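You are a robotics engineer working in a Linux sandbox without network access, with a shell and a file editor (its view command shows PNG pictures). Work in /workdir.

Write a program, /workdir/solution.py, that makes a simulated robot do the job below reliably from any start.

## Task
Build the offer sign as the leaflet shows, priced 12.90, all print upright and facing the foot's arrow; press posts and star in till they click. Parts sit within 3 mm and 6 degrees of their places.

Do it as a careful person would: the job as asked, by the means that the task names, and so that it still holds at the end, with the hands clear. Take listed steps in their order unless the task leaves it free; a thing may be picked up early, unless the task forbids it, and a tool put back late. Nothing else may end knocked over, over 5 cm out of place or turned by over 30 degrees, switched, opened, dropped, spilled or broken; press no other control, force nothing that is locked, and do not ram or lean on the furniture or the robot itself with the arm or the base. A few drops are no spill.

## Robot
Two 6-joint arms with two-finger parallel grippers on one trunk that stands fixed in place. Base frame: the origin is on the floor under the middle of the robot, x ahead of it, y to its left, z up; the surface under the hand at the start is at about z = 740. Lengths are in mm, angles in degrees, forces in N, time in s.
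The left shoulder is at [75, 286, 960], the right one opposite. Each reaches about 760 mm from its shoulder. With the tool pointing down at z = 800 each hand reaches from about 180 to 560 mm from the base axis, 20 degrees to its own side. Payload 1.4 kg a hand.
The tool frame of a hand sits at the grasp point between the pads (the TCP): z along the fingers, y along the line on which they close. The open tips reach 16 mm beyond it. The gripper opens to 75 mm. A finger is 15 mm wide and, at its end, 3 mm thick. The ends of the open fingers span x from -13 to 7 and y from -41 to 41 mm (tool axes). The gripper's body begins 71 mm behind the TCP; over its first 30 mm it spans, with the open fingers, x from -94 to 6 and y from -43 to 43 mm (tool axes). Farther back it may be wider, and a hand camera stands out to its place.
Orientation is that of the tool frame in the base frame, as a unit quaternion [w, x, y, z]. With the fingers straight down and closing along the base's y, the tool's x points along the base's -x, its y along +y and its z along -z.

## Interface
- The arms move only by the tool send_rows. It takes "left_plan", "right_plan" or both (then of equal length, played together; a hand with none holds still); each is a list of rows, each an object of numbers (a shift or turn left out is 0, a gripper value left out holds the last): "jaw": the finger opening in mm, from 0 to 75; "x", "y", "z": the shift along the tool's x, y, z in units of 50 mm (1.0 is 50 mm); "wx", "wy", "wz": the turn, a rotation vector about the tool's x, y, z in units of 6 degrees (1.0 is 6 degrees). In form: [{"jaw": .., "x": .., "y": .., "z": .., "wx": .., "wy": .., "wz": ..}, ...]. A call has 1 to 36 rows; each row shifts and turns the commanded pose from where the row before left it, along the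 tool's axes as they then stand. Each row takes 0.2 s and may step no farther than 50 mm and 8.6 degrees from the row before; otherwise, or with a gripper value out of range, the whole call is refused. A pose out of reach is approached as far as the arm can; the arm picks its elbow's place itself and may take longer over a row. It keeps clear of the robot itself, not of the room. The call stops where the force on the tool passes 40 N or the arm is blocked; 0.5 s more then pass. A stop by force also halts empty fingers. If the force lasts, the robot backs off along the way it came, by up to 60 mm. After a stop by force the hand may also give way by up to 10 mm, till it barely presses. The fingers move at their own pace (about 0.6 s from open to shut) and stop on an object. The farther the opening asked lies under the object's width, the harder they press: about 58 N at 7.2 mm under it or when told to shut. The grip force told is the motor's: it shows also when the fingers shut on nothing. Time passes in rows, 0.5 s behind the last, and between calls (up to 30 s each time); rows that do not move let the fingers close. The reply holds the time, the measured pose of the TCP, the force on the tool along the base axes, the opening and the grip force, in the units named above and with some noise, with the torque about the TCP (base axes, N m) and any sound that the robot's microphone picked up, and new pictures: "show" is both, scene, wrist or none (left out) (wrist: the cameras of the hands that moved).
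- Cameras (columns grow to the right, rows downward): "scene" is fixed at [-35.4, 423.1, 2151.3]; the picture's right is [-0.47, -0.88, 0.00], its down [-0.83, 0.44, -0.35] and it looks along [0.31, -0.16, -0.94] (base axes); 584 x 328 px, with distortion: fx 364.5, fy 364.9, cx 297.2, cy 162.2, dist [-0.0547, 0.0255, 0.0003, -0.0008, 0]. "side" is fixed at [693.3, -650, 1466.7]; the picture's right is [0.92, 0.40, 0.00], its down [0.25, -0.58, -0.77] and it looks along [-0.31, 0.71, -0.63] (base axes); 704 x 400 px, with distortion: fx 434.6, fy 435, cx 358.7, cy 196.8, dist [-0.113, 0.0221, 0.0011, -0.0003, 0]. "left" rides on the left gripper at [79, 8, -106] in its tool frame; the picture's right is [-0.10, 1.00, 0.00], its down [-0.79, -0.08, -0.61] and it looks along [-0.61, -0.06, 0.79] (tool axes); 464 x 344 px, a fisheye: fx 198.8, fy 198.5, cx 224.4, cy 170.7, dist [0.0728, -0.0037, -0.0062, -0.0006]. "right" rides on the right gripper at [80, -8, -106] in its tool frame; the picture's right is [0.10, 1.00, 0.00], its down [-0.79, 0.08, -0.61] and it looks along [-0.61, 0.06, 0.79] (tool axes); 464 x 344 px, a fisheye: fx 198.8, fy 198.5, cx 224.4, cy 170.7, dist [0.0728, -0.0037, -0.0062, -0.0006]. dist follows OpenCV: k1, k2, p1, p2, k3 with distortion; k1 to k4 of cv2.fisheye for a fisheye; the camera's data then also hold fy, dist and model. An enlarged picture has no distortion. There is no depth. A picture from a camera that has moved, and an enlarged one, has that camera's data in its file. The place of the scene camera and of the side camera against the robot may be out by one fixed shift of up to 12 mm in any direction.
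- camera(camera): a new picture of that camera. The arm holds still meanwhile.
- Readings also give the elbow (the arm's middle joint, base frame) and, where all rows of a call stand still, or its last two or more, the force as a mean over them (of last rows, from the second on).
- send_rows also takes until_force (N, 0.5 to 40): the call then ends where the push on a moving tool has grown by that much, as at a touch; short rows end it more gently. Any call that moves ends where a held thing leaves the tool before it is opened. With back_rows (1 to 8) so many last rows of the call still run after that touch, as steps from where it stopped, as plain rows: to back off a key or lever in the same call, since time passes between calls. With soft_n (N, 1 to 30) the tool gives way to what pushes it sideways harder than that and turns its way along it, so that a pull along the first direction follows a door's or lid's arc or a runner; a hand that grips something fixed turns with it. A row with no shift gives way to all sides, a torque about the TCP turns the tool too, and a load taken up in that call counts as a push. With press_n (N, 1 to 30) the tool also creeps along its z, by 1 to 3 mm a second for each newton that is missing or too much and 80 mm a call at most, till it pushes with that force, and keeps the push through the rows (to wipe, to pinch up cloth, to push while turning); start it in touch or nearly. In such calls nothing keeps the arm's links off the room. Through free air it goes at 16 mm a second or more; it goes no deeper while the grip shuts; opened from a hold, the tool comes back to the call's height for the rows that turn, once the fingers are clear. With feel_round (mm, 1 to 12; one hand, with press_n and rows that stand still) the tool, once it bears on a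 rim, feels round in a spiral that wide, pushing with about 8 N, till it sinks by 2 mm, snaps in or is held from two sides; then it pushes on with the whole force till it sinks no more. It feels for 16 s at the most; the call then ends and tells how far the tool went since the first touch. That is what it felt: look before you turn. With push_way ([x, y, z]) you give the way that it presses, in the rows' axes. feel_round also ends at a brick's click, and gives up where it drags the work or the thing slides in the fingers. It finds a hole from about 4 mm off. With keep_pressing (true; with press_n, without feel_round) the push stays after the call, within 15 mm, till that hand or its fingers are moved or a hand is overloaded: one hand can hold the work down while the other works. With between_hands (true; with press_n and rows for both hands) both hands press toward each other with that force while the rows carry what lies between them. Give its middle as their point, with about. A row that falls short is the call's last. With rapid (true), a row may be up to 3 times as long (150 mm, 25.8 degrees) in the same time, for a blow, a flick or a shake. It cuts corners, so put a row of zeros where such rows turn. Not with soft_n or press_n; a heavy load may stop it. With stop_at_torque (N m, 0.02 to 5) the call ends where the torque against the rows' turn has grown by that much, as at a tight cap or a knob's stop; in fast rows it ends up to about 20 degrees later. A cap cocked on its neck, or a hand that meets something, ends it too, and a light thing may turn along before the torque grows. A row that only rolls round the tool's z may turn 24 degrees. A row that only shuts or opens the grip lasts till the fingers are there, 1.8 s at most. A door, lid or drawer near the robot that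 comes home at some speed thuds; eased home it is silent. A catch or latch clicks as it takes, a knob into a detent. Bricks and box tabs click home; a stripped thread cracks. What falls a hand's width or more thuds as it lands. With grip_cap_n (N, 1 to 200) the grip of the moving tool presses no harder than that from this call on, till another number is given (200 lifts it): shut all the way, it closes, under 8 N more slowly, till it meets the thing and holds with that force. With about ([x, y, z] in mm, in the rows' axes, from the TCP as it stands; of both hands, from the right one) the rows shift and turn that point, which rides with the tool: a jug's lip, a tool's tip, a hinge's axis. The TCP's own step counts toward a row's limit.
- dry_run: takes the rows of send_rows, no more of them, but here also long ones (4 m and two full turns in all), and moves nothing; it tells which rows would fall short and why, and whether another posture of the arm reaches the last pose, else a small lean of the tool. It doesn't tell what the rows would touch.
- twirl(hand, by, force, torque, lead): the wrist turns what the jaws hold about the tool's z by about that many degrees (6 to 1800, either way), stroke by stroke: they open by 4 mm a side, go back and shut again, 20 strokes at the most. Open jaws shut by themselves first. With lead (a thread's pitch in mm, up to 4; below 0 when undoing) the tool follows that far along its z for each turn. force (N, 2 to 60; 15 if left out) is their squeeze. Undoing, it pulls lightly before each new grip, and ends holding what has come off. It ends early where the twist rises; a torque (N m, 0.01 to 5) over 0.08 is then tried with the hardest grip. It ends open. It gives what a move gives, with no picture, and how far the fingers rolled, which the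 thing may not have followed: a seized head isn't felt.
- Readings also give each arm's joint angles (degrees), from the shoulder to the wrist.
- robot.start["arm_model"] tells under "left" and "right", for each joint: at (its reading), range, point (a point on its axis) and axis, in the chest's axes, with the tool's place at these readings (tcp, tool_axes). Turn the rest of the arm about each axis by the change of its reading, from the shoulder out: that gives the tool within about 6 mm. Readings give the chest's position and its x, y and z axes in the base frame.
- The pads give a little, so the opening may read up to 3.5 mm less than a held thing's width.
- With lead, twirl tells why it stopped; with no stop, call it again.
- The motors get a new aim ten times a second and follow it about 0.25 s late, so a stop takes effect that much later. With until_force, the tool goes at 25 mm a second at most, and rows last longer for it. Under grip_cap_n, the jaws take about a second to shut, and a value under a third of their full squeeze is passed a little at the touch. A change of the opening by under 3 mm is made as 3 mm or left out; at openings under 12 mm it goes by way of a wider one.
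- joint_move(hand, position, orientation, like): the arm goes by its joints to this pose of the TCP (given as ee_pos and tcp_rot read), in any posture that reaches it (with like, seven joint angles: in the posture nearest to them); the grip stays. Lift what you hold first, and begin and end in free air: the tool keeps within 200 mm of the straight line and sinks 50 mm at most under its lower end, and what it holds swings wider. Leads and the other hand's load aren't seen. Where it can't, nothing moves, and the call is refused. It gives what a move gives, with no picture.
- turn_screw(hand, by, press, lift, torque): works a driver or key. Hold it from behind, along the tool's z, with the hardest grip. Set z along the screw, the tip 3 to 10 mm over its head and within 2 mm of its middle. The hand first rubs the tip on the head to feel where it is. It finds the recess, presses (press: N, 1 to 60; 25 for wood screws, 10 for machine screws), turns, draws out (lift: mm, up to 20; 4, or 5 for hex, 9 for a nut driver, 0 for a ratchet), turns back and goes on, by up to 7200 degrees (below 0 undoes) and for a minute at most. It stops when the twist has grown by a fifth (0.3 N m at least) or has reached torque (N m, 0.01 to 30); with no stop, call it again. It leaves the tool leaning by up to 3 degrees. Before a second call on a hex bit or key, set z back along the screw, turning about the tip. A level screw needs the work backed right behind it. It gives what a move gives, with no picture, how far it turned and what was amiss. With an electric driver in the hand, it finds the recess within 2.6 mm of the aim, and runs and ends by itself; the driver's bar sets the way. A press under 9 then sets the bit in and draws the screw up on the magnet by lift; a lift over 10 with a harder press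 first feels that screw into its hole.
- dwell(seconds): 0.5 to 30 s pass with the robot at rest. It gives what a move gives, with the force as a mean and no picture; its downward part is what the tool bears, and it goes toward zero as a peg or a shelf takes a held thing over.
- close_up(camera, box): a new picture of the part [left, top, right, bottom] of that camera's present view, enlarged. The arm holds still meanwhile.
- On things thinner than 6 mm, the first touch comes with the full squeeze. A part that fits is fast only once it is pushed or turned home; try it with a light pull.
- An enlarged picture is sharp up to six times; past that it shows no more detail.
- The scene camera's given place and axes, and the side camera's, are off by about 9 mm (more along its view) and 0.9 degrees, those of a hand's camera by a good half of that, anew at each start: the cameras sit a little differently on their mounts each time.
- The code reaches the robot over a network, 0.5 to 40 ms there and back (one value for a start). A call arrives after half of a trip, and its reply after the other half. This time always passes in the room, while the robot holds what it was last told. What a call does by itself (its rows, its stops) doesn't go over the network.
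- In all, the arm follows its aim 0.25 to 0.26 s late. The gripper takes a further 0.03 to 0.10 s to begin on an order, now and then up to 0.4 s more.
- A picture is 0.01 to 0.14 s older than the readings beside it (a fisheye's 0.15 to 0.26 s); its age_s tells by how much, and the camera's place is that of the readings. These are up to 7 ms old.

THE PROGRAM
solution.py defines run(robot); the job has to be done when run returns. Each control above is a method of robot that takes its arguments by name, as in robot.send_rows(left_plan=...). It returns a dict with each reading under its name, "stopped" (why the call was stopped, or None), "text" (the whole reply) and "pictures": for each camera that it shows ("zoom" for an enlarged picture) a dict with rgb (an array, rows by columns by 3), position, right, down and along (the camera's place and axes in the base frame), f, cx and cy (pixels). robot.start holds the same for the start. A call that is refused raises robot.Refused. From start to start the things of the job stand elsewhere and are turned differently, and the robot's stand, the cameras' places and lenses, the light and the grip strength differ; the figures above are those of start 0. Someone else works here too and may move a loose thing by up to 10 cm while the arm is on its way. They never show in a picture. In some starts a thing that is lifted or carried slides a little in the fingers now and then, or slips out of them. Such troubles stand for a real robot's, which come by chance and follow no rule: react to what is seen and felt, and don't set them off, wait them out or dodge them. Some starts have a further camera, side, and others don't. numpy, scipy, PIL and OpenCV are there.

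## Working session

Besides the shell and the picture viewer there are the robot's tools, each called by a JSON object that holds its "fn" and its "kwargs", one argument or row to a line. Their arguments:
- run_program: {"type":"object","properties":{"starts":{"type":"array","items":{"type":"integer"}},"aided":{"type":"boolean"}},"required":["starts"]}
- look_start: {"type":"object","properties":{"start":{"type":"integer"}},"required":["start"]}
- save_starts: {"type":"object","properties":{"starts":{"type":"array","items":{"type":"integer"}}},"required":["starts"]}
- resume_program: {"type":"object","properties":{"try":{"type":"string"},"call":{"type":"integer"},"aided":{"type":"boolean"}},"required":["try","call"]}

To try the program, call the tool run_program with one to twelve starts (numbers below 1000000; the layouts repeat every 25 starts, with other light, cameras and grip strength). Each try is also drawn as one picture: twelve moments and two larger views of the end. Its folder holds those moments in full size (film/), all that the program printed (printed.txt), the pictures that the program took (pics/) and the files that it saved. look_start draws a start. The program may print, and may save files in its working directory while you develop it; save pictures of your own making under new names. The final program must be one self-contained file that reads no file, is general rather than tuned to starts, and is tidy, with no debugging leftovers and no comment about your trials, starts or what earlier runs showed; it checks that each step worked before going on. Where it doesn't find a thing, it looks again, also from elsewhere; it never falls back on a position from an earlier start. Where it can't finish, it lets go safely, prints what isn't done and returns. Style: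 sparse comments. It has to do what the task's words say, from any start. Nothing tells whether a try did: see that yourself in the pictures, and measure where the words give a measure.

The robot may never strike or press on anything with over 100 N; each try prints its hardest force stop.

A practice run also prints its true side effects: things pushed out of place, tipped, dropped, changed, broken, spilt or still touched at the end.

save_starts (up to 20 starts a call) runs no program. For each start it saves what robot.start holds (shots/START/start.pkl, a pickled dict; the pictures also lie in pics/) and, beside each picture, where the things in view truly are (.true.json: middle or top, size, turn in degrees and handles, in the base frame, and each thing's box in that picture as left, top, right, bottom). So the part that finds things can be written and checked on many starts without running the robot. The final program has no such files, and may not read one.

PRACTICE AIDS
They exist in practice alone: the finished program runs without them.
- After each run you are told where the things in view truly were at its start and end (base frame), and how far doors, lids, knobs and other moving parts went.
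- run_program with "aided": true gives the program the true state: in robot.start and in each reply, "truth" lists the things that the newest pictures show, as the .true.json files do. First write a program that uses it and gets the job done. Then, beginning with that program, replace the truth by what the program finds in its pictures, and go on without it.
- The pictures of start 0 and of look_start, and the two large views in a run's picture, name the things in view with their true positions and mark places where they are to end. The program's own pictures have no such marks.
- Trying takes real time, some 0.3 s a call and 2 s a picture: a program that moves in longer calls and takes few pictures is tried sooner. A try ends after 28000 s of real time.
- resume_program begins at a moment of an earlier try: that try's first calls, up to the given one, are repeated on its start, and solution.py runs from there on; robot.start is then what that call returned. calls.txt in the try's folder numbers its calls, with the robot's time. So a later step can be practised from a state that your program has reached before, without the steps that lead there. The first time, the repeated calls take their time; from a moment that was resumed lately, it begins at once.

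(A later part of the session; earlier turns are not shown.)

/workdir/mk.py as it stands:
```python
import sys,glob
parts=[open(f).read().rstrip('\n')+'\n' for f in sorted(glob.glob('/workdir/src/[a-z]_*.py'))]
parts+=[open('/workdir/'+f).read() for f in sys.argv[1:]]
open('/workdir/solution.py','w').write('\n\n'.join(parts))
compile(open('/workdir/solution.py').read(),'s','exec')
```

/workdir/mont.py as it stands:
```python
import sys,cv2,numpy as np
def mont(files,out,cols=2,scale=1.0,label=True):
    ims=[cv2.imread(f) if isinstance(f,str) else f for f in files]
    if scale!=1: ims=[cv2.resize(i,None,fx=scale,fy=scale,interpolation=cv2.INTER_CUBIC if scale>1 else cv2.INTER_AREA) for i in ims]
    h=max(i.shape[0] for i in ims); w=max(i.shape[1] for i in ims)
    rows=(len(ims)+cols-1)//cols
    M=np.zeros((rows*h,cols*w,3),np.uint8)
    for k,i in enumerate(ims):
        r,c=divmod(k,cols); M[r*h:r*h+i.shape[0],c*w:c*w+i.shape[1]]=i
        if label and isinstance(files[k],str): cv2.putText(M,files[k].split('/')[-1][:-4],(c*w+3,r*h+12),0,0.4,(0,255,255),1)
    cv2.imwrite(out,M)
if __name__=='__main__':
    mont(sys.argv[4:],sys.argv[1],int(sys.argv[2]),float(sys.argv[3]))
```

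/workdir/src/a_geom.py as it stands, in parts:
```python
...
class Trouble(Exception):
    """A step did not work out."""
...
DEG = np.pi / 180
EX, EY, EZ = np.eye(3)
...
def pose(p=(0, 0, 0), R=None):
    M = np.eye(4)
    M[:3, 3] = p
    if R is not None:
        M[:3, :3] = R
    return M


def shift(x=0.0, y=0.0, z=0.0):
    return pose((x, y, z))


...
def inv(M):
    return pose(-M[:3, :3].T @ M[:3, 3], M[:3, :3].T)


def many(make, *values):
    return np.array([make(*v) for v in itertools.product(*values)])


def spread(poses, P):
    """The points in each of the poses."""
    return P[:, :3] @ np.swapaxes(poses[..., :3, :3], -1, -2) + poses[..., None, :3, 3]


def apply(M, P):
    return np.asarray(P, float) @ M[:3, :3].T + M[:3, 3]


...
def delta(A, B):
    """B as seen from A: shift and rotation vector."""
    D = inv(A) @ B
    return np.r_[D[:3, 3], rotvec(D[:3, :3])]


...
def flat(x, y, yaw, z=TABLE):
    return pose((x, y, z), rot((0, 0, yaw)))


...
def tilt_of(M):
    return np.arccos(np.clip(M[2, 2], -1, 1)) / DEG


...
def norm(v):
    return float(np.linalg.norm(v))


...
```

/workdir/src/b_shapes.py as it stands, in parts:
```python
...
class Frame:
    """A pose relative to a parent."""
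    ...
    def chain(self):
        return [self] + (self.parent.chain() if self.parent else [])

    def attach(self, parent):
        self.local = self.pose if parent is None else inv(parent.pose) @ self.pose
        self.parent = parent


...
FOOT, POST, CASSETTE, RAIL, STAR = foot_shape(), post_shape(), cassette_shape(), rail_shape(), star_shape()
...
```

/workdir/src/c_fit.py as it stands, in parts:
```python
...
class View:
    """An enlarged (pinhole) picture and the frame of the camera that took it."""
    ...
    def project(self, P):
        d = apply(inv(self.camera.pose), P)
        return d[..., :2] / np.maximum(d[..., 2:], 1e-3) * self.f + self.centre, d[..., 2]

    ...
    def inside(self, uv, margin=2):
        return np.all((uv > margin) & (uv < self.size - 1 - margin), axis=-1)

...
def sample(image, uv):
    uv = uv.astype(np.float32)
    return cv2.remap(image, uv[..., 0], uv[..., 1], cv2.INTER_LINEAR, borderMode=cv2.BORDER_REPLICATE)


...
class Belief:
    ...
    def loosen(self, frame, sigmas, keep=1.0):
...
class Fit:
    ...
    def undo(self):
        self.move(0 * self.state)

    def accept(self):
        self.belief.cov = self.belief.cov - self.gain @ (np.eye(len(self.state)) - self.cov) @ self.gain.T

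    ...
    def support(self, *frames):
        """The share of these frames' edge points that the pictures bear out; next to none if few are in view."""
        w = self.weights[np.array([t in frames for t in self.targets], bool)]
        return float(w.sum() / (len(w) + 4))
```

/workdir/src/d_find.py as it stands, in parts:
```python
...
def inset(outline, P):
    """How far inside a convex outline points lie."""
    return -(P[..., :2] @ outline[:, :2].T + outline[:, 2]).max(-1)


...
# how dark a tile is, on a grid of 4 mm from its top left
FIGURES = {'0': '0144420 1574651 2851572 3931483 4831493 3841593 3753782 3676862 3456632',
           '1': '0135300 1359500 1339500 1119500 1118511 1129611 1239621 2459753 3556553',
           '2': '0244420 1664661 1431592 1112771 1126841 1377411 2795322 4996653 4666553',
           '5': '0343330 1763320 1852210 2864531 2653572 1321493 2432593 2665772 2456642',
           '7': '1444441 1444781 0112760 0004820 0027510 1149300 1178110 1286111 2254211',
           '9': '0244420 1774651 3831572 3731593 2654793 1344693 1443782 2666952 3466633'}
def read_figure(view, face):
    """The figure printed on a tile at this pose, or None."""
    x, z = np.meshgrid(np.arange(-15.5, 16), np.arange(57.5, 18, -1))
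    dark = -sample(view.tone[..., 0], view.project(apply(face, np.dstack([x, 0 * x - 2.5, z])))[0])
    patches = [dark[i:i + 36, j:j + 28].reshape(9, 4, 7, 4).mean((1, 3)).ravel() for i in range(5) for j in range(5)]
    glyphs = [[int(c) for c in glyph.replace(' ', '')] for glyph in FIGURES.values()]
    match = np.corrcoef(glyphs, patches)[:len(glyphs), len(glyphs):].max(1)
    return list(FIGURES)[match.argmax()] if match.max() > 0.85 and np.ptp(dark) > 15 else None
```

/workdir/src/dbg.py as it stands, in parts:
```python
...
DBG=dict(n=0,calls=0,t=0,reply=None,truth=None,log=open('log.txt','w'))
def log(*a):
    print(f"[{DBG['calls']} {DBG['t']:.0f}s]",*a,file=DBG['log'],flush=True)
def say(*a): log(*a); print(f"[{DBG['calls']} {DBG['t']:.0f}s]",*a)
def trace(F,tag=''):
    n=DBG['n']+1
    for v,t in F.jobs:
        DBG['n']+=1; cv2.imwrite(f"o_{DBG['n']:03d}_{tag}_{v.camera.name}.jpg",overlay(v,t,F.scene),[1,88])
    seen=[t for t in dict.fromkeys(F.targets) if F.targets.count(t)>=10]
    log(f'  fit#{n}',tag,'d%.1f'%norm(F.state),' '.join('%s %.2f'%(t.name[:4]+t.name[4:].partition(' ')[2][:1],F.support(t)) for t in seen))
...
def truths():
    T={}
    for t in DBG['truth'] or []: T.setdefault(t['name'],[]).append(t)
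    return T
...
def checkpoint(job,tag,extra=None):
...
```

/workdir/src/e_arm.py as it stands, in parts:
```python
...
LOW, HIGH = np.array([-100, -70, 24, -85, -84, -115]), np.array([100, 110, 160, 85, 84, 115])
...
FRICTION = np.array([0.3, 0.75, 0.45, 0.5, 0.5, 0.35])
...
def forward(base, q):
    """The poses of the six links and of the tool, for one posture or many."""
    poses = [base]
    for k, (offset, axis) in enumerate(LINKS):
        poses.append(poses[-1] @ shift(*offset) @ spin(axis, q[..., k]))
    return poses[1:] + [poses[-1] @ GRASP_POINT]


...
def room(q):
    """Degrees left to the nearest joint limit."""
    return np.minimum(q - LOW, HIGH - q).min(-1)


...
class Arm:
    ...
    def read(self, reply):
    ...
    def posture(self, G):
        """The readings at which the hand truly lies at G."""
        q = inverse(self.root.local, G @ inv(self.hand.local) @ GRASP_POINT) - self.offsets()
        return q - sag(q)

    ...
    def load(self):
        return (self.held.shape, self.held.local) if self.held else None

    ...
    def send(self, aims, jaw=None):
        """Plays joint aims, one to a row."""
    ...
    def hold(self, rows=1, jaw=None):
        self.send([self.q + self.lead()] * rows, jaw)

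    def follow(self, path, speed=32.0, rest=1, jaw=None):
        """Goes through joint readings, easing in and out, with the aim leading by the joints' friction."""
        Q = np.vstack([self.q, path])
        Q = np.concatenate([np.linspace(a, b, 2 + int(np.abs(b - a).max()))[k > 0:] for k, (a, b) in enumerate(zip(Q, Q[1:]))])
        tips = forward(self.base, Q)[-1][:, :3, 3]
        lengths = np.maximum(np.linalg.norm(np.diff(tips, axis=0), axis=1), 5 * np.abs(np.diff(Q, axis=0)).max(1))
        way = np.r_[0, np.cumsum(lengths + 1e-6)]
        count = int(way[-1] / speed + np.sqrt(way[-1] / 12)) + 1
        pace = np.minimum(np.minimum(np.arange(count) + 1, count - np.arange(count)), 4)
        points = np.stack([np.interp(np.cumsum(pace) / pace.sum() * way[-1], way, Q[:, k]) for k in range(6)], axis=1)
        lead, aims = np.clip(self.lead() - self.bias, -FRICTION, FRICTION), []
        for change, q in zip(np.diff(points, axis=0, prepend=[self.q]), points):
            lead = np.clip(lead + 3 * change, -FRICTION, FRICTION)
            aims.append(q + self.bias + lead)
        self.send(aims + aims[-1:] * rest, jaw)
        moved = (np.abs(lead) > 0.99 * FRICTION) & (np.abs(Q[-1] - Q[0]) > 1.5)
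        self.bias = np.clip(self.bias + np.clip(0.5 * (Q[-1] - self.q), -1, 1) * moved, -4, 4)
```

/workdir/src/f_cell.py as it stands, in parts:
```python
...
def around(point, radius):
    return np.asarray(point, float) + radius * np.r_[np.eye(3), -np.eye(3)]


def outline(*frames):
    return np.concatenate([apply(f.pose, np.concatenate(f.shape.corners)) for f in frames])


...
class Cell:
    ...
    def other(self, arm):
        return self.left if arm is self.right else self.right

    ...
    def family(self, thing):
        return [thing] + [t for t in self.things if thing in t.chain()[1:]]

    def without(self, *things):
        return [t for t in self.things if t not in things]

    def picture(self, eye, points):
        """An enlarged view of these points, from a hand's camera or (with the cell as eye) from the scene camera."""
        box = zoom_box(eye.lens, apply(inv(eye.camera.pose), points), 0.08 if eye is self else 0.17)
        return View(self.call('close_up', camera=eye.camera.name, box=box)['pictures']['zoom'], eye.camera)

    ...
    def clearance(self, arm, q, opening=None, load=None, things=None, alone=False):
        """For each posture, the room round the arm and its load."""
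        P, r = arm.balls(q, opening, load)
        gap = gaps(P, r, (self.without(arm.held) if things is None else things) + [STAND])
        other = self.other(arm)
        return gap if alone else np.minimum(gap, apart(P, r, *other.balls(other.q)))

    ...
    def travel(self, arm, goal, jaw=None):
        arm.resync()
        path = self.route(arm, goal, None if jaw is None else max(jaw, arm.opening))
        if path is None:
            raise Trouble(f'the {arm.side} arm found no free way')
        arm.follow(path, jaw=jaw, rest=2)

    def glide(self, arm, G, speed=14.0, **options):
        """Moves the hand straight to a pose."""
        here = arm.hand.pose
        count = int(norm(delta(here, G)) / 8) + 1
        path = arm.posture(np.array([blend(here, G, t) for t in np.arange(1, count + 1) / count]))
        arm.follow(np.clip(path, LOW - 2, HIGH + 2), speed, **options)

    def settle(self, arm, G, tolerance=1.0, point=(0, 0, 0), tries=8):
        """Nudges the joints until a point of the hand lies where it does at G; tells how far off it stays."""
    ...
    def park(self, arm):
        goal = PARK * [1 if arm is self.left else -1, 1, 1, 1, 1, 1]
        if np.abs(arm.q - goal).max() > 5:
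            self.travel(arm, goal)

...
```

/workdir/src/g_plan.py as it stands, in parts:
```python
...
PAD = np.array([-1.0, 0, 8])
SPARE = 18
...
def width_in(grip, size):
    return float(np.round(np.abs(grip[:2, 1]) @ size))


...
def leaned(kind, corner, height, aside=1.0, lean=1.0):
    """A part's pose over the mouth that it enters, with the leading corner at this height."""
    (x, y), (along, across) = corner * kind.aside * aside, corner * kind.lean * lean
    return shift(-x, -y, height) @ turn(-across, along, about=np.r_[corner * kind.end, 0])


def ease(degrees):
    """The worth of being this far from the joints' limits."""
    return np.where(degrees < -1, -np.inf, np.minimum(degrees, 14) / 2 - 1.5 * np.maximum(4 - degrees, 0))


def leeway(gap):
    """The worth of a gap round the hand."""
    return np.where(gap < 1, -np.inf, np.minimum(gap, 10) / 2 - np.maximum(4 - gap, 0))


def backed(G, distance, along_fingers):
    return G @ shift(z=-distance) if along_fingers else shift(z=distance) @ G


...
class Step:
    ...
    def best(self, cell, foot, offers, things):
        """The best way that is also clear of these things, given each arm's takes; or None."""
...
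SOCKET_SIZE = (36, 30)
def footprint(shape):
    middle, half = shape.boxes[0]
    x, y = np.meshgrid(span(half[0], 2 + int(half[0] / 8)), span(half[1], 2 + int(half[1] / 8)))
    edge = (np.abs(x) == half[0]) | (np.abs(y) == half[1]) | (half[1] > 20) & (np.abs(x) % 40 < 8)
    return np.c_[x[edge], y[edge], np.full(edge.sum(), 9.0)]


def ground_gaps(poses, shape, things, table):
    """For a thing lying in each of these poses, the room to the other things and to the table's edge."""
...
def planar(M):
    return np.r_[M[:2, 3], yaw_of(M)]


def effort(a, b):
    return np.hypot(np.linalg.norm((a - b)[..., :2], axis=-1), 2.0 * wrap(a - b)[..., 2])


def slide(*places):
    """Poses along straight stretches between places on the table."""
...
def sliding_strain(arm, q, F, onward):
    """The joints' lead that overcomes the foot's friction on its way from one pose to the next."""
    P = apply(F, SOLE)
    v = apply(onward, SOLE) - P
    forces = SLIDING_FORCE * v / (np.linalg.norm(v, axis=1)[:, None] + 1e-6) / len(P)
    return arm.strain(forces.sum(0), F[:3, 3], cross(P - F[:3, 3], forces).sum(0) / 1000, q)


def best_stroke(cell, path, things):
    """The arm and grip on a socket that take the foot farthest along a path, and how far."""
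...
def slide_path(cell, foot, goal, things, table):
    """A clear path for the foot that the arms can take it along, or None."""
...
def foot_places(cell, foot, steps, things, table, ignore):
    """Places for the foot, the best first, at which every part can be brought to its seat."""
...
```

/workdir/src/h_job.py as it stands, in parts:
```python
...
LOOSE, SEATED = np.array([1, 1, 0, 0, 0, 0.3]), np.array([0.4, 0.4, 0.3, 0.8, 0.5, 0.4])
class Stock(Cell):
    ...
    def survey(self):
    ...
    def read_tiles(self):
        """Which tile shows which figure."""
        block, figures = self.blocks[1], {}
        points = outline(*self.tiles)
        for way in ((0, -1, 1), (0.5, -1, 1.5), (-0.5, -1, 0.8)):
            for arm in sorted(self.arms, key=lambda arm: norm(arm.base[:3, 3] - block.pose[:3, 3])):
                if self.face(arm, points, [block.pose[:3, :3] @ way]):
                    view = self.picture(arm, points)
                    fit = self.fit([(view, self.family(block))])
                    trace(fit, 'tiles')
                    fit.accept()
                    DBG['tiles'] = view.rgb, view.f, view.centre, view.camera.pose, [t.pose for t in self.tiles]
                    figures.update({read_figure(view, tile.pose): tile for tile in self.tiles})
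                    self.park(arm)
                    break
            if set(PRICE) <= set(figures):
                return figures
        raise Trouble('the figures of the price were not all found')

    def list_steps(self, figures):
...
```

View /workdir/v/m.png

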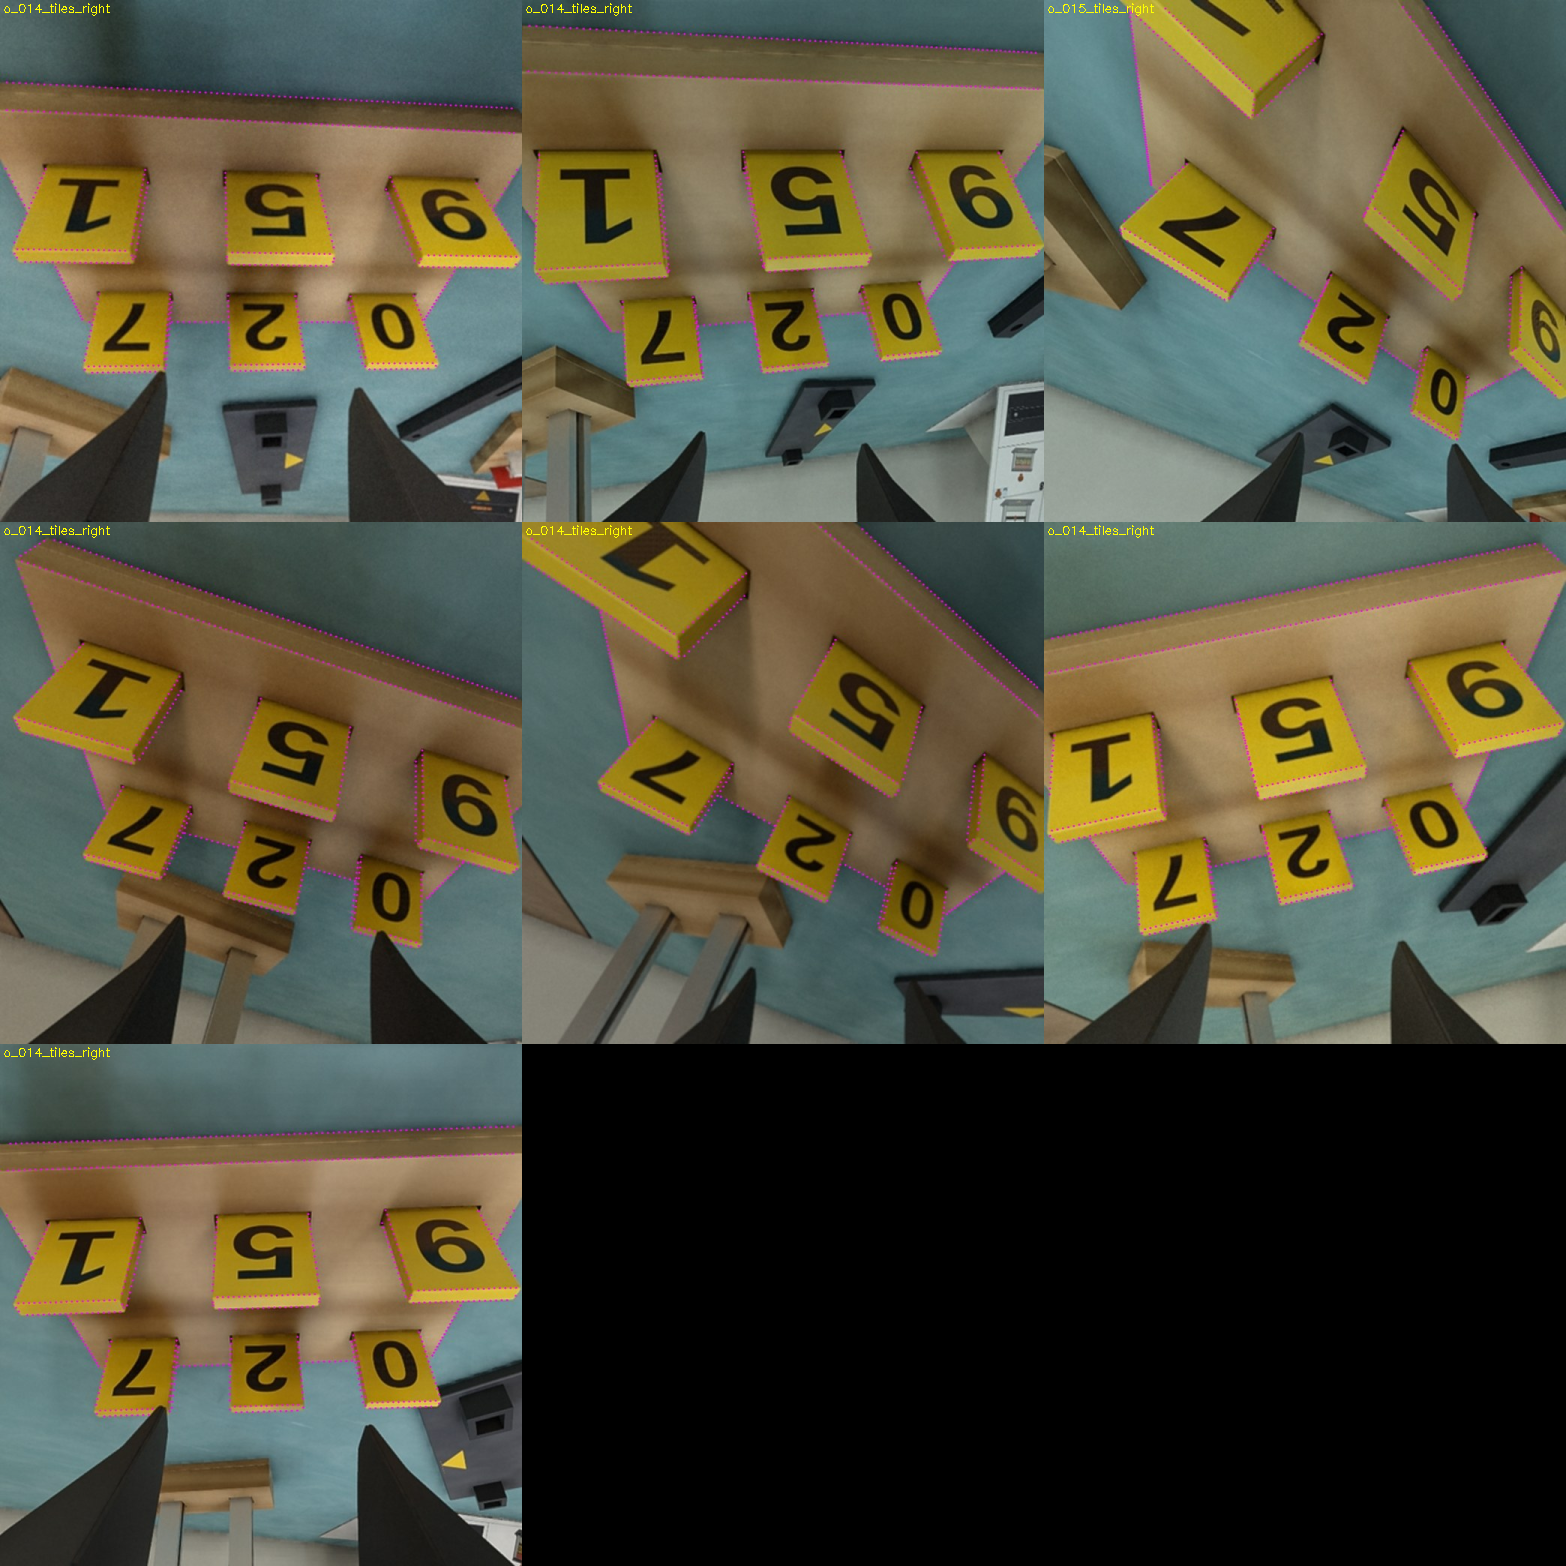

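```bash
cd /workdir; cat > t.py <<'EOF'
from dev import *
acc={}; V=[]
for s in (0,2,4,6,9,12):
    rgb,f,c,C,T=pickle.load(open(f'runs/016_start{s}/tiles.pkl','rb'))
    v=View(dict(rgb=rgb,f=f,cx=c[0]+.5,cy=c[1]+.5),Frame('c',C)); V.append((v,T))
    for d,face in zip('951027',T):
        x,z=np.meshgrid(np.arange(-15.5,16),np.arange(57.5,18,-1))
        uv=v.project(apply(face,np.dstack([x,0*x-2.5,z])))[0]
        if v.inside(uv).all() and s in(0,2,6,9):
            dark=-sample(v.tone[...,0],uv); dark=(dark-np.percentile(dark,30))/(np.percentile(dark,95)-np.percentile(dark,30)); acc.setdefault(d,[]).append(dark)
G={}
for d in sorted(acc):
    m=np.mean(acc[d],0); g=np.clip(np.rint(m[2:38,2:30].reshape(9,4,7,4).mean((1,3))*9),0,9).astype(int)
    G[d]=' '.join(''.join(map(str,r)) for r in g); print(d,len(acc[d]),G[d])
FIGURES.update(G)
for v,T in V:
    out=[]
    for face in T:
        x,z=np.meshgrid(np.arange(-15.5,16),np.arange(57.5,18,-1))
        dark=-sample(v.tone[...,0],v.project(apply(face,np.dstack([x,0*x-2.5,z])))[0])
        patches=[dark[i:i+36,j:j+28].reshape(9,4,7,4).mean((1,3)).ravel() for i in range(5) for j in range(5)]
        gl=[[int(c) for c in g.replace(' ','')] for g in FIGURES.values()]
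        m=np.corrcoef(gl,patches)[:6,6:].max(1); o=np.argsort(-m); out.append('%s %.2f/%.2f'%(list(FIGURES)[o[0]],m[o[0]],m[o[1]]))
    print(out)
import re
p='src/d_find.py'; s=open(p).read()
s=re.sub(r"FIGURES = \{.*?\}","FIGURES = {"+",\n           ".join(f"'{k}': '{v}'" for k,v in G.items())+"}",s,flags=re.S).replace('> 0.85 and','> 0.88 and')
open(p,'w').write(s)
EOF
python3 t.py
```

```text
0 4 0045300 0674740 1820480 2810391 3810391 2810391 1830581 0575841 0145311
1 4 0026300 0589500 0419500 0008500 0007500 0007500 0007500 1558752 1344442
2 4 0145400 0763770 1410380 0000770 0016820 0177100 1771000 3986662 2444442
5 4 0455550 0974440 0940000 0856620 1653571 0000273 1310272 1664661 0144310
7 4 0554451 0444581 0000560 0003810 0008500 0039200 0068000 1186000 1143100
9 4 0156400 1874850 3910490 3810381 1643561 0143361 0210460 1554630 0244200
['9 0.99/0.81', '5 0.99/0.68', '1 0.99/0.50', '0 0.99/0.80', '2 0.98/0.57', '7 0.99/0.64']
['9 0.99/0.81', '5 0.99/0.67', '1 1.00/0.49', '0 0.98/0.78', '2 0.99/0.62', '7 0.99/0.65']
['9 0.96/0.79', '5 0.99/0.66', '1 0.97/0.52', '0 0.98/0.78', '2 0.99/0.65', '7 0.99/0.64']
['9 0.99/0.80', '5 1.00/0.68', '1 0.99/0.49', '0 0.98/0.82', '2 0.99/0.63', '7 0.99/0.64']
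['9 0.99/0.79', '5 1.00/0.68', '1 0.99/0.50', '0 1.00/0.80', '2 0.99/0.62', '7 0.99/0.64']
['9 0.94/0.79', '5 0.97/0.63', '1 0.48/0.37', '0 0.98/0.80', '2 0.99/0.63', '7 0.99/0.63']
```

```bash
cd /workdir; python3 - <<'EOF'
p='src/e_arm.py'; s=open(p).read()
i=s.index("    def follow(self")
s=s[:i]+'''    def play(self, points, strains=0, rest=1, jaw=None):
        """Goes through joint readings, one to a row; the aim leads by the joints' friction and by these strains."""
        lead, aims = np.clip(self.lead() - self.bias, -FRICTION, FRICTION), []
        for change, q in zip(np.diff(points, axis=0, prepend=[self.q]), points):
            lead = np.clip(lead + 3 * change, -FRICTION, FRICTION)
            aims.append(q + self.bias + lead)
        aims = list(np.array(aims) + strains)
        self.send(aims + aims[-1:] * rest, jaw)
        return lead

    def follow(self, path, speed=32.0, rest=1, jaw=None, free=True):
        """Goes through joint readings, easing in and out; in free air it learns how far the joints hang."""
        Q = np.vstack([self.q, path])
        Q = np.concatenate([np.linspace(a, b, 2 + int(np.abs(b - a).max()))[k > 0:] for k, (a, b) in enumerate(zip(Q, Q[1:]))])
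        tips = forward(self.base, Q)[-1][:, :3, 3]
        lengths = np.maximum(np.linalg.norm(np.diff(tips, axis=0), axis=1), 5 * np.abs(np.diff(Q, axis=0)).max(1))
        way = np.r_[0, np.cumsum(lengths + 1e-6)]
        count = int(way[-1] / speed + np.sqrt(way[-1] / 12)) + 1
        pace = np.minimum(np.minimum(np.arange(count) + 1, count - np.arange(count)), 4)
        points = np.stack([np.interp(np.cumsum(pace) / pace.sum() * way[-1], way, Q[:, k]) for k in range(6)], axis=1)
        lead = self.play(points, 0, rest, jaw)
        moved = free * (np.abs(lead) > 0.99 * FRICTION) & (np.abs(Q[-1] - Q[0]) > 1.5)
        self.bias = np.clip(self.bias + np.clip(0.5 * (Q[-1] - self.q), -1, 1) * moved, -4, 4)

    def bear(self, strain, rows=3, rest=1):
        """Brings the aim's lead to this strain, from where the joints now stand."""
        aims = list(np.linspace(self.q + self.lead(), self.q + self.bias + strain, rows + 1)[1:])
        self.send(aims + aims[-1:] * rest)

    def relax(self):
        self.bear(0, 2 + int(np.abs(self.lead()).max() / 4))
        self.bear(0, 1)
'''
open(p,'w').write(s)
p='src/h_job.py'; s=open(p).read()
s=s.replace("                    DBG['tiles'] = view.rgb, view.f, view.centre, view.camera.pose, [t.pose for t in self.tiles]\n","")
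open(p,'w').write(s)
EOF
cat > src/i_build.py <<'EOF'
# ---------------------------------------------------------------- the job

IN_HAND = np.array([1.5, 0.25, 1.5, 0.3, 1.0, 0.3])


class Job(Stock):
    def look(self, eyes, points, *subjects, tag=''):
        """Fits what these cameras see round the points, provided that each group of subjects is there."""
        fit = self.fit([(self.picture(eye, points), self.things) for eye in eyes])
        trace(fit, tag)
        for group in subjects:
            if fit.support(*group) < 0.3:
                fit.undo()
                raise Trouble(f'the {group[0].name} is not where it was')
        fit.accept()

    def grasp(self, arm, thing, grip, width, sideways=False):
        """Shuts the hand on a thing, at a pose given in the thing's axes."""
        def goal(back=0):
            return backed(thing.pose @ grip, back, sideways)

        self.travel(arm, np.clip(arm.posture(goal(40)), LOW, HIGH), jaw=width + SPARE)
        self.look([arm], around(apply(goal(), PAD), 110), self.family(thing.chain()[-1]), tag='near')
        self.glide(arm, goal(24), rest=3)
        self.look([arm], around(apply(goal(), PAD), 45), [thing], tag='close')
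        self.settle(arm, goal(24), 2.5, PAD, 3)
        self.glide(arm, goal(), 6, free=False)
        self.settle(arm, goal(), 1.2, PAD, 3)
        log('grasp miss', delta(goal(), arm.hand.pose))
        arm.hold(3, jaw=0)
        log('shut', arm.opening, delta(goal(), arm.hand.pose))
        if abs(arm.opening - width + 0.7) > 2:
            raise Trouble(f'the {thing.name} is not between the fingers')

    def release(self, arm, extra=12, sideways=False, back=40):
        arm.relax()
        G = arm.hand.pose
        if arm.held:
            arm.held.attach(None)
            arm.held = None
        arm.hold(3, jaw=min(arm.opening + extra, 75))
        self.settle(arm, G, 3, PAD, 2)
        self.glide(arm, backed(G, back, sideways), 8, free=False, rest=2)

    def drag(self, arm, grip, path):
        """Slides the foot along a path, held by a socket."""
        foot = self.foot
        self.grasp(arm, foot, grip, width_in(grip, SOCKET_SIZE))
        foot.attach(arm.hand)
        arm.held = foot
        for attempt in range(3):
            path = path if attempt == 0 else slide(planar(foot.pose), planar(path[-1]))
            q = arm.posture(path @ inv(foot.local))[:-1]
            strains = np.array([sliding_strain(arm, *a) for a in zip(q, path, path[1:])])
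            arm.bear(0.7 * strains[0], 4, 0)
            arm.play(arm.posture(path @ inv(foot.local))[1:], strains, 2)
            log('drag', planar(foot.pose), planar(path[-1]), 'tilt %.1f z %.1f' % (tilt_of(foot.pose), foot.pose[2, 3]), arm.force)
            if effort(planar(foot.pose), planar(path[-1])) < 10:
                break
        self.release(arm, SPARE)
        foot.local = flat(*planar(foot.pose))
        self.belief.loosen(foot, 7 * LOOSE, keep=0)
        self.glide(arm, shift(z=40) @ arm.hand.pose, rest=3)
        self.look([arm], outline(foot), [foot], tag='foot')
        log('foot', planar(foot.pose), truths().get('sign foot', [{}])[0].get('centre'))

    def place_foot(self):
        foot, things = self.foot, self.without(self.foot, self.rail)
        for goal in foot_places(self, foot, self.steps, things, self.table, [foot])[:12]:
            path = slide_path(self, foot, goal, things, self.table)
            if path is not None:
                break
        else:
            raise Trouble('there is no way to bring the foot within reach')
        log('foot goal', goal)
        for _ in range(8):
            if effort(planar(foot.pose), goal) < 15:
                return
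            path = slide_path(self, foot, goal, things, self.table)
            if path is None:
                raise Trouble('the foot has no free way')
            self.clear_way(path)
            arm, grip, count = best_stroke(self, path, self.without(foot))
            if arm is None:
                raise Trouble('the foot is out of reach')
            self.park(self.other(arm))
            self.drag(arm, grip, path[:count])

    def clear_way(self, path):
        """Lays the rail aside if it is in the way of the foot or of the work round it."""
        rail, step = self.rail, self.steps[-2]
        swept = [Frame('foot', M, FOOT) for M in path[::-2]]
        if ground_gaps(rail.pose, RAIL, swept, self.table - [0, 0, 99]) > 15 and ground_gaps(rail.pose, RAIL, swept[:1], self.table - [0, 0, 99]) > 35:
            return
        places = many(flat, range(220, 700, 20), range(-500, 560, 20), range(0, 360, 20))
        places = places[inset(self.table, spread(places, footprint(RAIL)[::6])).min(1) > 15]
        gap = ground_gaps(places, RAIL, self.without(rail), self.table)
        places, gap = places[gap > 20], gap[gap > 20]
        gap = np.minimum(gap, ground_gaps(places, RAIL, swept, self.table) - 5)
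        gap = np.minimum(gap, ground_gaps(places, RAIL, swept[:1], self.table) - 25)
        places, gap = places[gap > 15], gap[gap > 15]
        options = []
        for arm in self.arms:
            taking, takes = step.takes(self, arm)
            for k in np.argsort(-taking)[:3]:
                q = arm.posture(np.stack([places @ takes[k], shift(z=40) @ places @ takes[k]], axis=1))
                merit = taking[k] + ease(room(q).min(1)) + np.minimum(gap, 60) / 8 - np.abs(q[:, 0] - arm.posture(rail.pose @ takes[k])).sum(1) / 100
                merit -= 0.2 * np.arccos(-takes[k][2, 2]) / DEG
                options += [(merit[i] + leeway(self.clearance(arm, q[i], 40, things=self.without(rail), alone=True).min() / 2), arm, takes[k], places[i])
                            for i in np.argsort(-merit)[:20]]
        merit, arm, grip, place = max(options, key=lambda option: option[0], default=(-np.inf, None, None, None))
        if not np.isfinite(merit):
            raise Trouble('there is no room to lay the rail aside')
        log('rail to', planar(place), arm.side, merit)
        self.park(self.other(arm))
        self.pick(arm, step, grip, grip)
        self.travel(arm, arm.posture(shift(z=25) @ place @ inv(rail.local)))
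        self.glide(arm, shift(z=-3) @ place @ inv(rail.local), 6, free=False)
        self.release(arm, SPARE)
        rail.local = flat(*planar(rail.pose))
        self.belief.loosen(rail, 5 * LOOSE, keep=0)
        self.look([arm], outline(rail), [rail], tag='rail')

    def pick(self, arm, step, take, grip):
        part = step.part
        self.grasp(arm, part, take, width_in(grip, step.kind.size), step.sideways)
        rise = shift(z=45) @ arm.hand.pose
        off = delta(take, inv(part.pose) @ arm.hand.pose) * [1, 0, 1, 0, 1, 0]
        part.parent, part.local, arm.held = arm.hand, inv(grip @ step_(off)), part
        self.belief.loosen(part, np.abs(np.kron(np.eye(2), grip[:3, :3])) @ IN_HAND, keep=0)
        self.glide(arm, rise, 6, free=False, rest=3)
        log('lifted', arm.opening, delta(rise, arm.hand.pose))
        self.look([arm], outline(part), [part], tag='held')
        log('in hand', delta(inv(grip), part.local))

    def choose(self, step):
        offers = {arm: step.takes(self, arm) for arm in self.arms}
        way = step.best(self, self.foot.pose, offers, [t for t in self.without(step.part) if self.foot not in t.chain()])
        if way is None:
            raise Trouble(f'no hand can bring the {step.part.name} to its seat')
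        p = apply(way.grip, PAD)
        say(step.part.name, way.arm.side, 'm%.0f x%.0f z%.0f yaw%.0f p%.0f r%.0f s%.0f' % (way.merit, p[0], p[2], np.degrees(np.arctan2(-way.grip[0, 1], way.grip[1, 1])),
            np.degrees(np.arccos(-way.grip[2, 2])), norm(delta(way.take, way.grip)[3:]), way.short), way.corner)
        return way

    def mouth(self, step, way):
        """The part's pose as its end is level with the mouth that it enters."""
        return self.foot.pose @ way.seat @ shift(z=step.depth)

    def over(self, step, way, height, aside=1.0, lean=1.0):
        return self.mouth(step, way) @ leaned(step.kind, way.corner, height, aside, lean) @ inv(step.part.local)

    def hover(self, step, way):
        """Brings the part just over its mouth, watched by both hands' cameras; tells which cameras see it."""
        arm, part, kind = way.arm, step.part, step.kind
        watcher, F = self.other(arm), self.foot.pose[:3, :3]
        self.travel(arm, arm.posture(self.over(step, way, 25)))
        half = np.maximum(part.shape.boxes[0][1] * [1, 1, 0], 18) + 12
        points = apply(self.mouth(step, way), half * np.array(list(itertools.product((-1, 1), repeat=3))))
        busy = arm.posture(self.foot.pose @ way.seat @ shift(z=way.short) @ inv(part.local))
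        side = arm.hand.pose[:3, 1] * [1, 1, 0]
        eyes = [arm] + [watcher] * self.face(watcher, points, [side + 0.55 * EZ, -side + 0.55 * EZ], busy)
        tip = apply(part.local, np.r_[way.corner * kind.end, 0])
        self.belief.loosen(part, (0.7, 0.1, 0.7, 0.1, 0.7, 0.1))
        self.look(eyes, np.r_[points, outline(part)], [part], self.family(self.foot), tag='hover')
        for _ in range(3):
            self.glide(arm, self.over(step, way, 6), 5, free=False)
            miss = self.settle(arm, self.over(step, way, 6), 0.8, tip)
            arm.hold(2)
            before = inv(self.mouth(step, way)) @ part.pose
            self.look(eyes, points, [part], tag='mouth')
            off = apply(inv(self.mouth(step, way)), apply(arm.hand.pose, tip) - apply(self.over(step, way, 6), tip) + self.mouth(step, way)[:3, 3])
            log('hover miss %.1f' % miss, 'seen shift', delta(before, inv(self.mouth(step, way)) @ part.pose), 'off', off, 'in hand', delta(inv(way.grip), part.local))
            if norm(off[:2]) < 2:
                break
        return eyes, points

    def state(self, step, way):
        return delta(self.mouth(step, way), step.part.pose)


step_ = step
EOF
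cat > ex/e5.py <<'EOF'
def run(robot):
    j=Job(robot)
    try:
        j.survey(); figs=j.read_tiles(); j.list_steps(figs); checkpoint(j,'survey',dict(figs=figs))
        j.place_foot(); checkpoint(j,'foot',dict(figs=figs))
        st=j.steps[0]; way=j.choose(st); j.park(j.other(way.arm)); j.pick(way.arm,st,way.take,way.grip)
        eyes,points=j.hover(st,way); checkpoint(j,'hover',dict(figs=figs,way=tuple(way),eyes=eyes,points=points))
    except Trouble as e: say('TROUBLE',e)
EOF
python3 mk.py src/dbg.py ex/e5.py
```

```text
(no output)
```

{"fn": "run_program", "kwargs": {
  "starts": [0,2,9],
  "aided": true
}}

```text
start 0: the program ran to its end; ended at 259 s after 136 calls; force stops 0; side effects: sign post1 is still touched; picture: runs/017_start0/film.png
truly, at the start (base frame, mm): sign foot middle [600.0, -85.0, 757.0], turned -161.0 degrees; name slat middle [457.0, 279.0, 769.0], turned -62.0 degrees; header slat middle [506.0, 306.0, 769.0], turned -62.0 degrees; price cassette middle [270.0, 434.0, 778.0], turned -92.0 degrees; figure nine tile middle [259.0, -129.0, 780.0], turned -76.0 degrees; figure one tile middle [293.0, -265.0, 780.0], turned -76.0 degrees; figure zero tile middle [321.0, -113.0, 780.0], turned -76.0 degrees; figure two tile middle [338.0, -181.0, 780.0], turned -76.0 degrees; top rail middle [384.0, 67.0, 749.0], turned -12.0 degrees; sign post middle [521.0, -327.0, 846.0], turned -121.0 degrees; sign post middle [563.0, -258.0, 846.0], turned -121.0 degrees; sale star middle [409.0, 253.0, 788.0], turned -62.0 degrees; figure five tile middle [276.0, -197.0, 780.0], turned -76.0 degrees; figure seven tile middle [355.0, -249.0, 780.0], turned -76.0 degrees; tile block middle [307.0, -189.0, 751.0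], turned -76.0 degrees; post block middle [542.0, -292.0, 757.0], turned -121.0 degrees
truly, at the end (base frame, mm): sign foot middle [349.0, 33.0, 757.0], turned -162.0 degrees; name slat middle [457.0, 279.0, 769.0], turned -62.0 degrees; header slat middle [506.0, 306.0, 769.0], turned -62.0 degrees; price cassette middle [270.0, 434.0, 778.0], turned -92.0 degrees; figure nine tile middle [259.0, -129.0, 780.0], turned -76.0 degrees; figure one tile middle [293.0, -265.0, 780.0], turned -76.0 degrees; figure zero tile middle [321.0, -113.0, 780.0], turned -76.0 degrees; figure two tile middle [338.0, -181.0, 780.0], turned -76.0 degrees; top rail middle [447.0, 524.0, 749.0], turned 40.0 degrees; sign post middle [521.0, -327.0, 846.0], turned -121.0 degrees; sign post middle [446.0, 55.0, 877.0], turned -163.0 degrees; sale star middle [409.0, 253.0, 788.0], turned -62.0 degrees; slat block middle [457.0, 279.0, 750.0], turned -62.0 degrees; tile block middle [307.0, -189.0, 751.0], turned -76.0 degrees; figure five tile middle [276.0, -197.0, 780.0], turned -76.0 degrees; figure seven tile middle [355.0, -249.0, 780.0], turned -76.0 degrees
[108 213s] post right m24 x0 z145 yaw180 p30 r0 s0 [1. 1.]

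start 2: the program ran to its end; ended at 234 s after 134 calls; force stops 0; side effects: sign post1 is still touched; picture: runs/017_start2/film.png
truly, at the start (base frame, mm): sign foot middle [467.0, 113.0, 757.0], turned 90.0 degrees; name slat middle [504.0, 426.0, 769.0], turned -100.0 degrees; header slat middle [558.0, 416.0, 769.0], turned -100.0 degrees; price cassette middle [357.0, 371.0, 778.0], turned -90.0 degrees; figure nine tile middle [443.0, -175.0, 780.0], turned -77.0 degrees; figure one tile middle [475.0, -311.0, 780.0], turned -77.0 degrees; figure zero tile middle [505.0, -160.0, 780.0], turned -77.0 degrees; figure two tile middle [521.0, -228.0, 780.0], turned -77.0 degrees; top rail middle [331.0, 98.0, 749.0], turned 79.0 degrees; sign post middle [669.0, -281.0, 846.0], turned -89.0 degrees; sign post middle [668.0, -201.0, 846.0], turned -89.0 degrees; sale star middle [449.0, 435.0, 788.0], turned -100.0 degrees; end cap middle [349.0, -632.0, 751.0], turned -178.0 degrees; end cap middle [409.0, -632.0, 751.0], turned -178.0 degrees; figure five tile middle [459.0, -243.0, 780.0], turned -77.0 degrees; figure seven tile middle [537.0, -296.0, 780.0], turned -77.0 degrees
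truly, at the end (base frame, mm): sign foot middle [324.0, 79.0, 757.0], turned 90.0 degrees; name slat middle [504.0, 426.0, 769.0], turned -100.0 degrees; header slat middle [558.0, 416.0, 769.0], turned -100.0 degrees; price cassette middle [357.0, 371.0, 778.0], turned -90.0 degrees; figure nine tile middle [443.0, -175.0, 780.0], turned -77.0 degrees; figure one tile middle [475.0, -311.0, 780.0], turned -77.0 degrees; figure zero tile middle [505.0, -160.0, 780.0], turned -77.0 degrees; figure two tile middle [521.0, -228.0, 780.0], turned -77.0 degrees; top rail middle [359.0, -259.0, 749.0], turned 100.0 degrees; sign post middle [667.0, -282.0, 846.0], turned -87.0 degrees; sign post middle [287.0, -47.0, 878.0], turned -91.0 degrees; sale star middle [449.0, 435.0, 788.0], turned -100.0 degrees; figure five tile middle [459.0, -243.0, 780.0], turned -77.0 degrees; tile block middle [490.0, -236.0, 751.0], turned -77.0 degrees; figure seven tile middle [537.0, -296.0, 780.0], turned -77.0 degrees; post block middle [665.0, -242.0, 757.0], turned -88.0 degrees
[78 164s] post right m24 x0 z120 yaw90 p60 r0 s0 [-1. -1.]

start 9: the program ran to its end; ended at 325 s after 201 calls; force stops 0; side effects: sign post1 is still touched; picture: runs/017_start9/film.png
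truly, at the start (base frame, mm): sign foot middle [540.0, 65.0, 757.0], turned 58.0 degrees; name slat middle [478.0, 427.0, 769.0], turned -65.0 degrees; header slat middle [528.0, 450.0, 769.0], turned -65.0 degrees; price cassette middle [304.0, 296.0, 778.0], turned -84.0 degrees; figure nine tile middle [400.0, -184.0, 780.0], turned -62.0 degrees; figure one tile middle [465.0, -308.0, 780.0], turned -62.0 degrees; figure zero tile middle [457.0, -154.0, 780.0], turned -62.0 degrees; figure two tile middle [490.0, -216.0, 780.0], turned -62.0 degrees; top rail middle [385.0, 120.0, 749.0], turned -91.0 degrees; sign post middle [748.0, -204.0, 846.0], turned -58.0 degrees; sign post middle [705.0, -137.0, 846.0], turned -58.0 degrees; sale star middle [428.0, 404.0, 788.0], turned -65.0 degrees; figure five tile middle [433.0, -246.0, 780.0], turned -62.0 degrees; tile block middle [461.0, -231.0, 751.0], turned -62.0 degrees; figure seven tile middle [522.0, -278.0, 780.0], turned -62.0 degrees; slat block middle [478.0, 427.0, 750.0], turned -65.0 degrees
truly, at the end (base frame, mm): sign foot middle [362.0, 27.0, 757.0], turned 68.0 degrees; name slat middle [478.0, 427.0, 769.0], turned -65.0 degrees; header slat middle [528.0, 450.0, 769.0], turned -65.0 degrees; price cassette middle [304.0, 296.0, 778.0], turned -84.0 degrees; figure nine tile middle [400.0, -184.0, 780.0], turned -62.0 degrees; figure one tile middle [465.0, -308.0, 780.0], turned -62.0 degrees; figure zero tile middle [457.0, -154.0, 780.0], turned -62.0 degrees; figure two tile middle [490.0, -216.0, 780.0], turned -62.0 degrees; top rail middle [383.0, 323.0, 749.0], turned -60.0 degrees; sign post middle [745.0, -205.0, 846.0], turned -55.0 degrees; sign post middle [310.0,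 -60.0, 878.0], turned -113.0 degrees; sale star middle [428.0, 404.0, 788.0], turned -65.0 degrees; figure five tile middle [433.0, -246.0, 780.0], turned -62.0 degrees; tile block middle [461.0, -231.0, 751.0], turned -62.0 degrees; figure seven tile middle [522.0, -278.0, 780.0], turned -62.0 degrees; post block middle [722.0, -172.0, 757.0], turned -55.0 degrees
[145 254s] post right m24 x0 z120 yaw90 p60 r0 s0 [-1. -1.]
```

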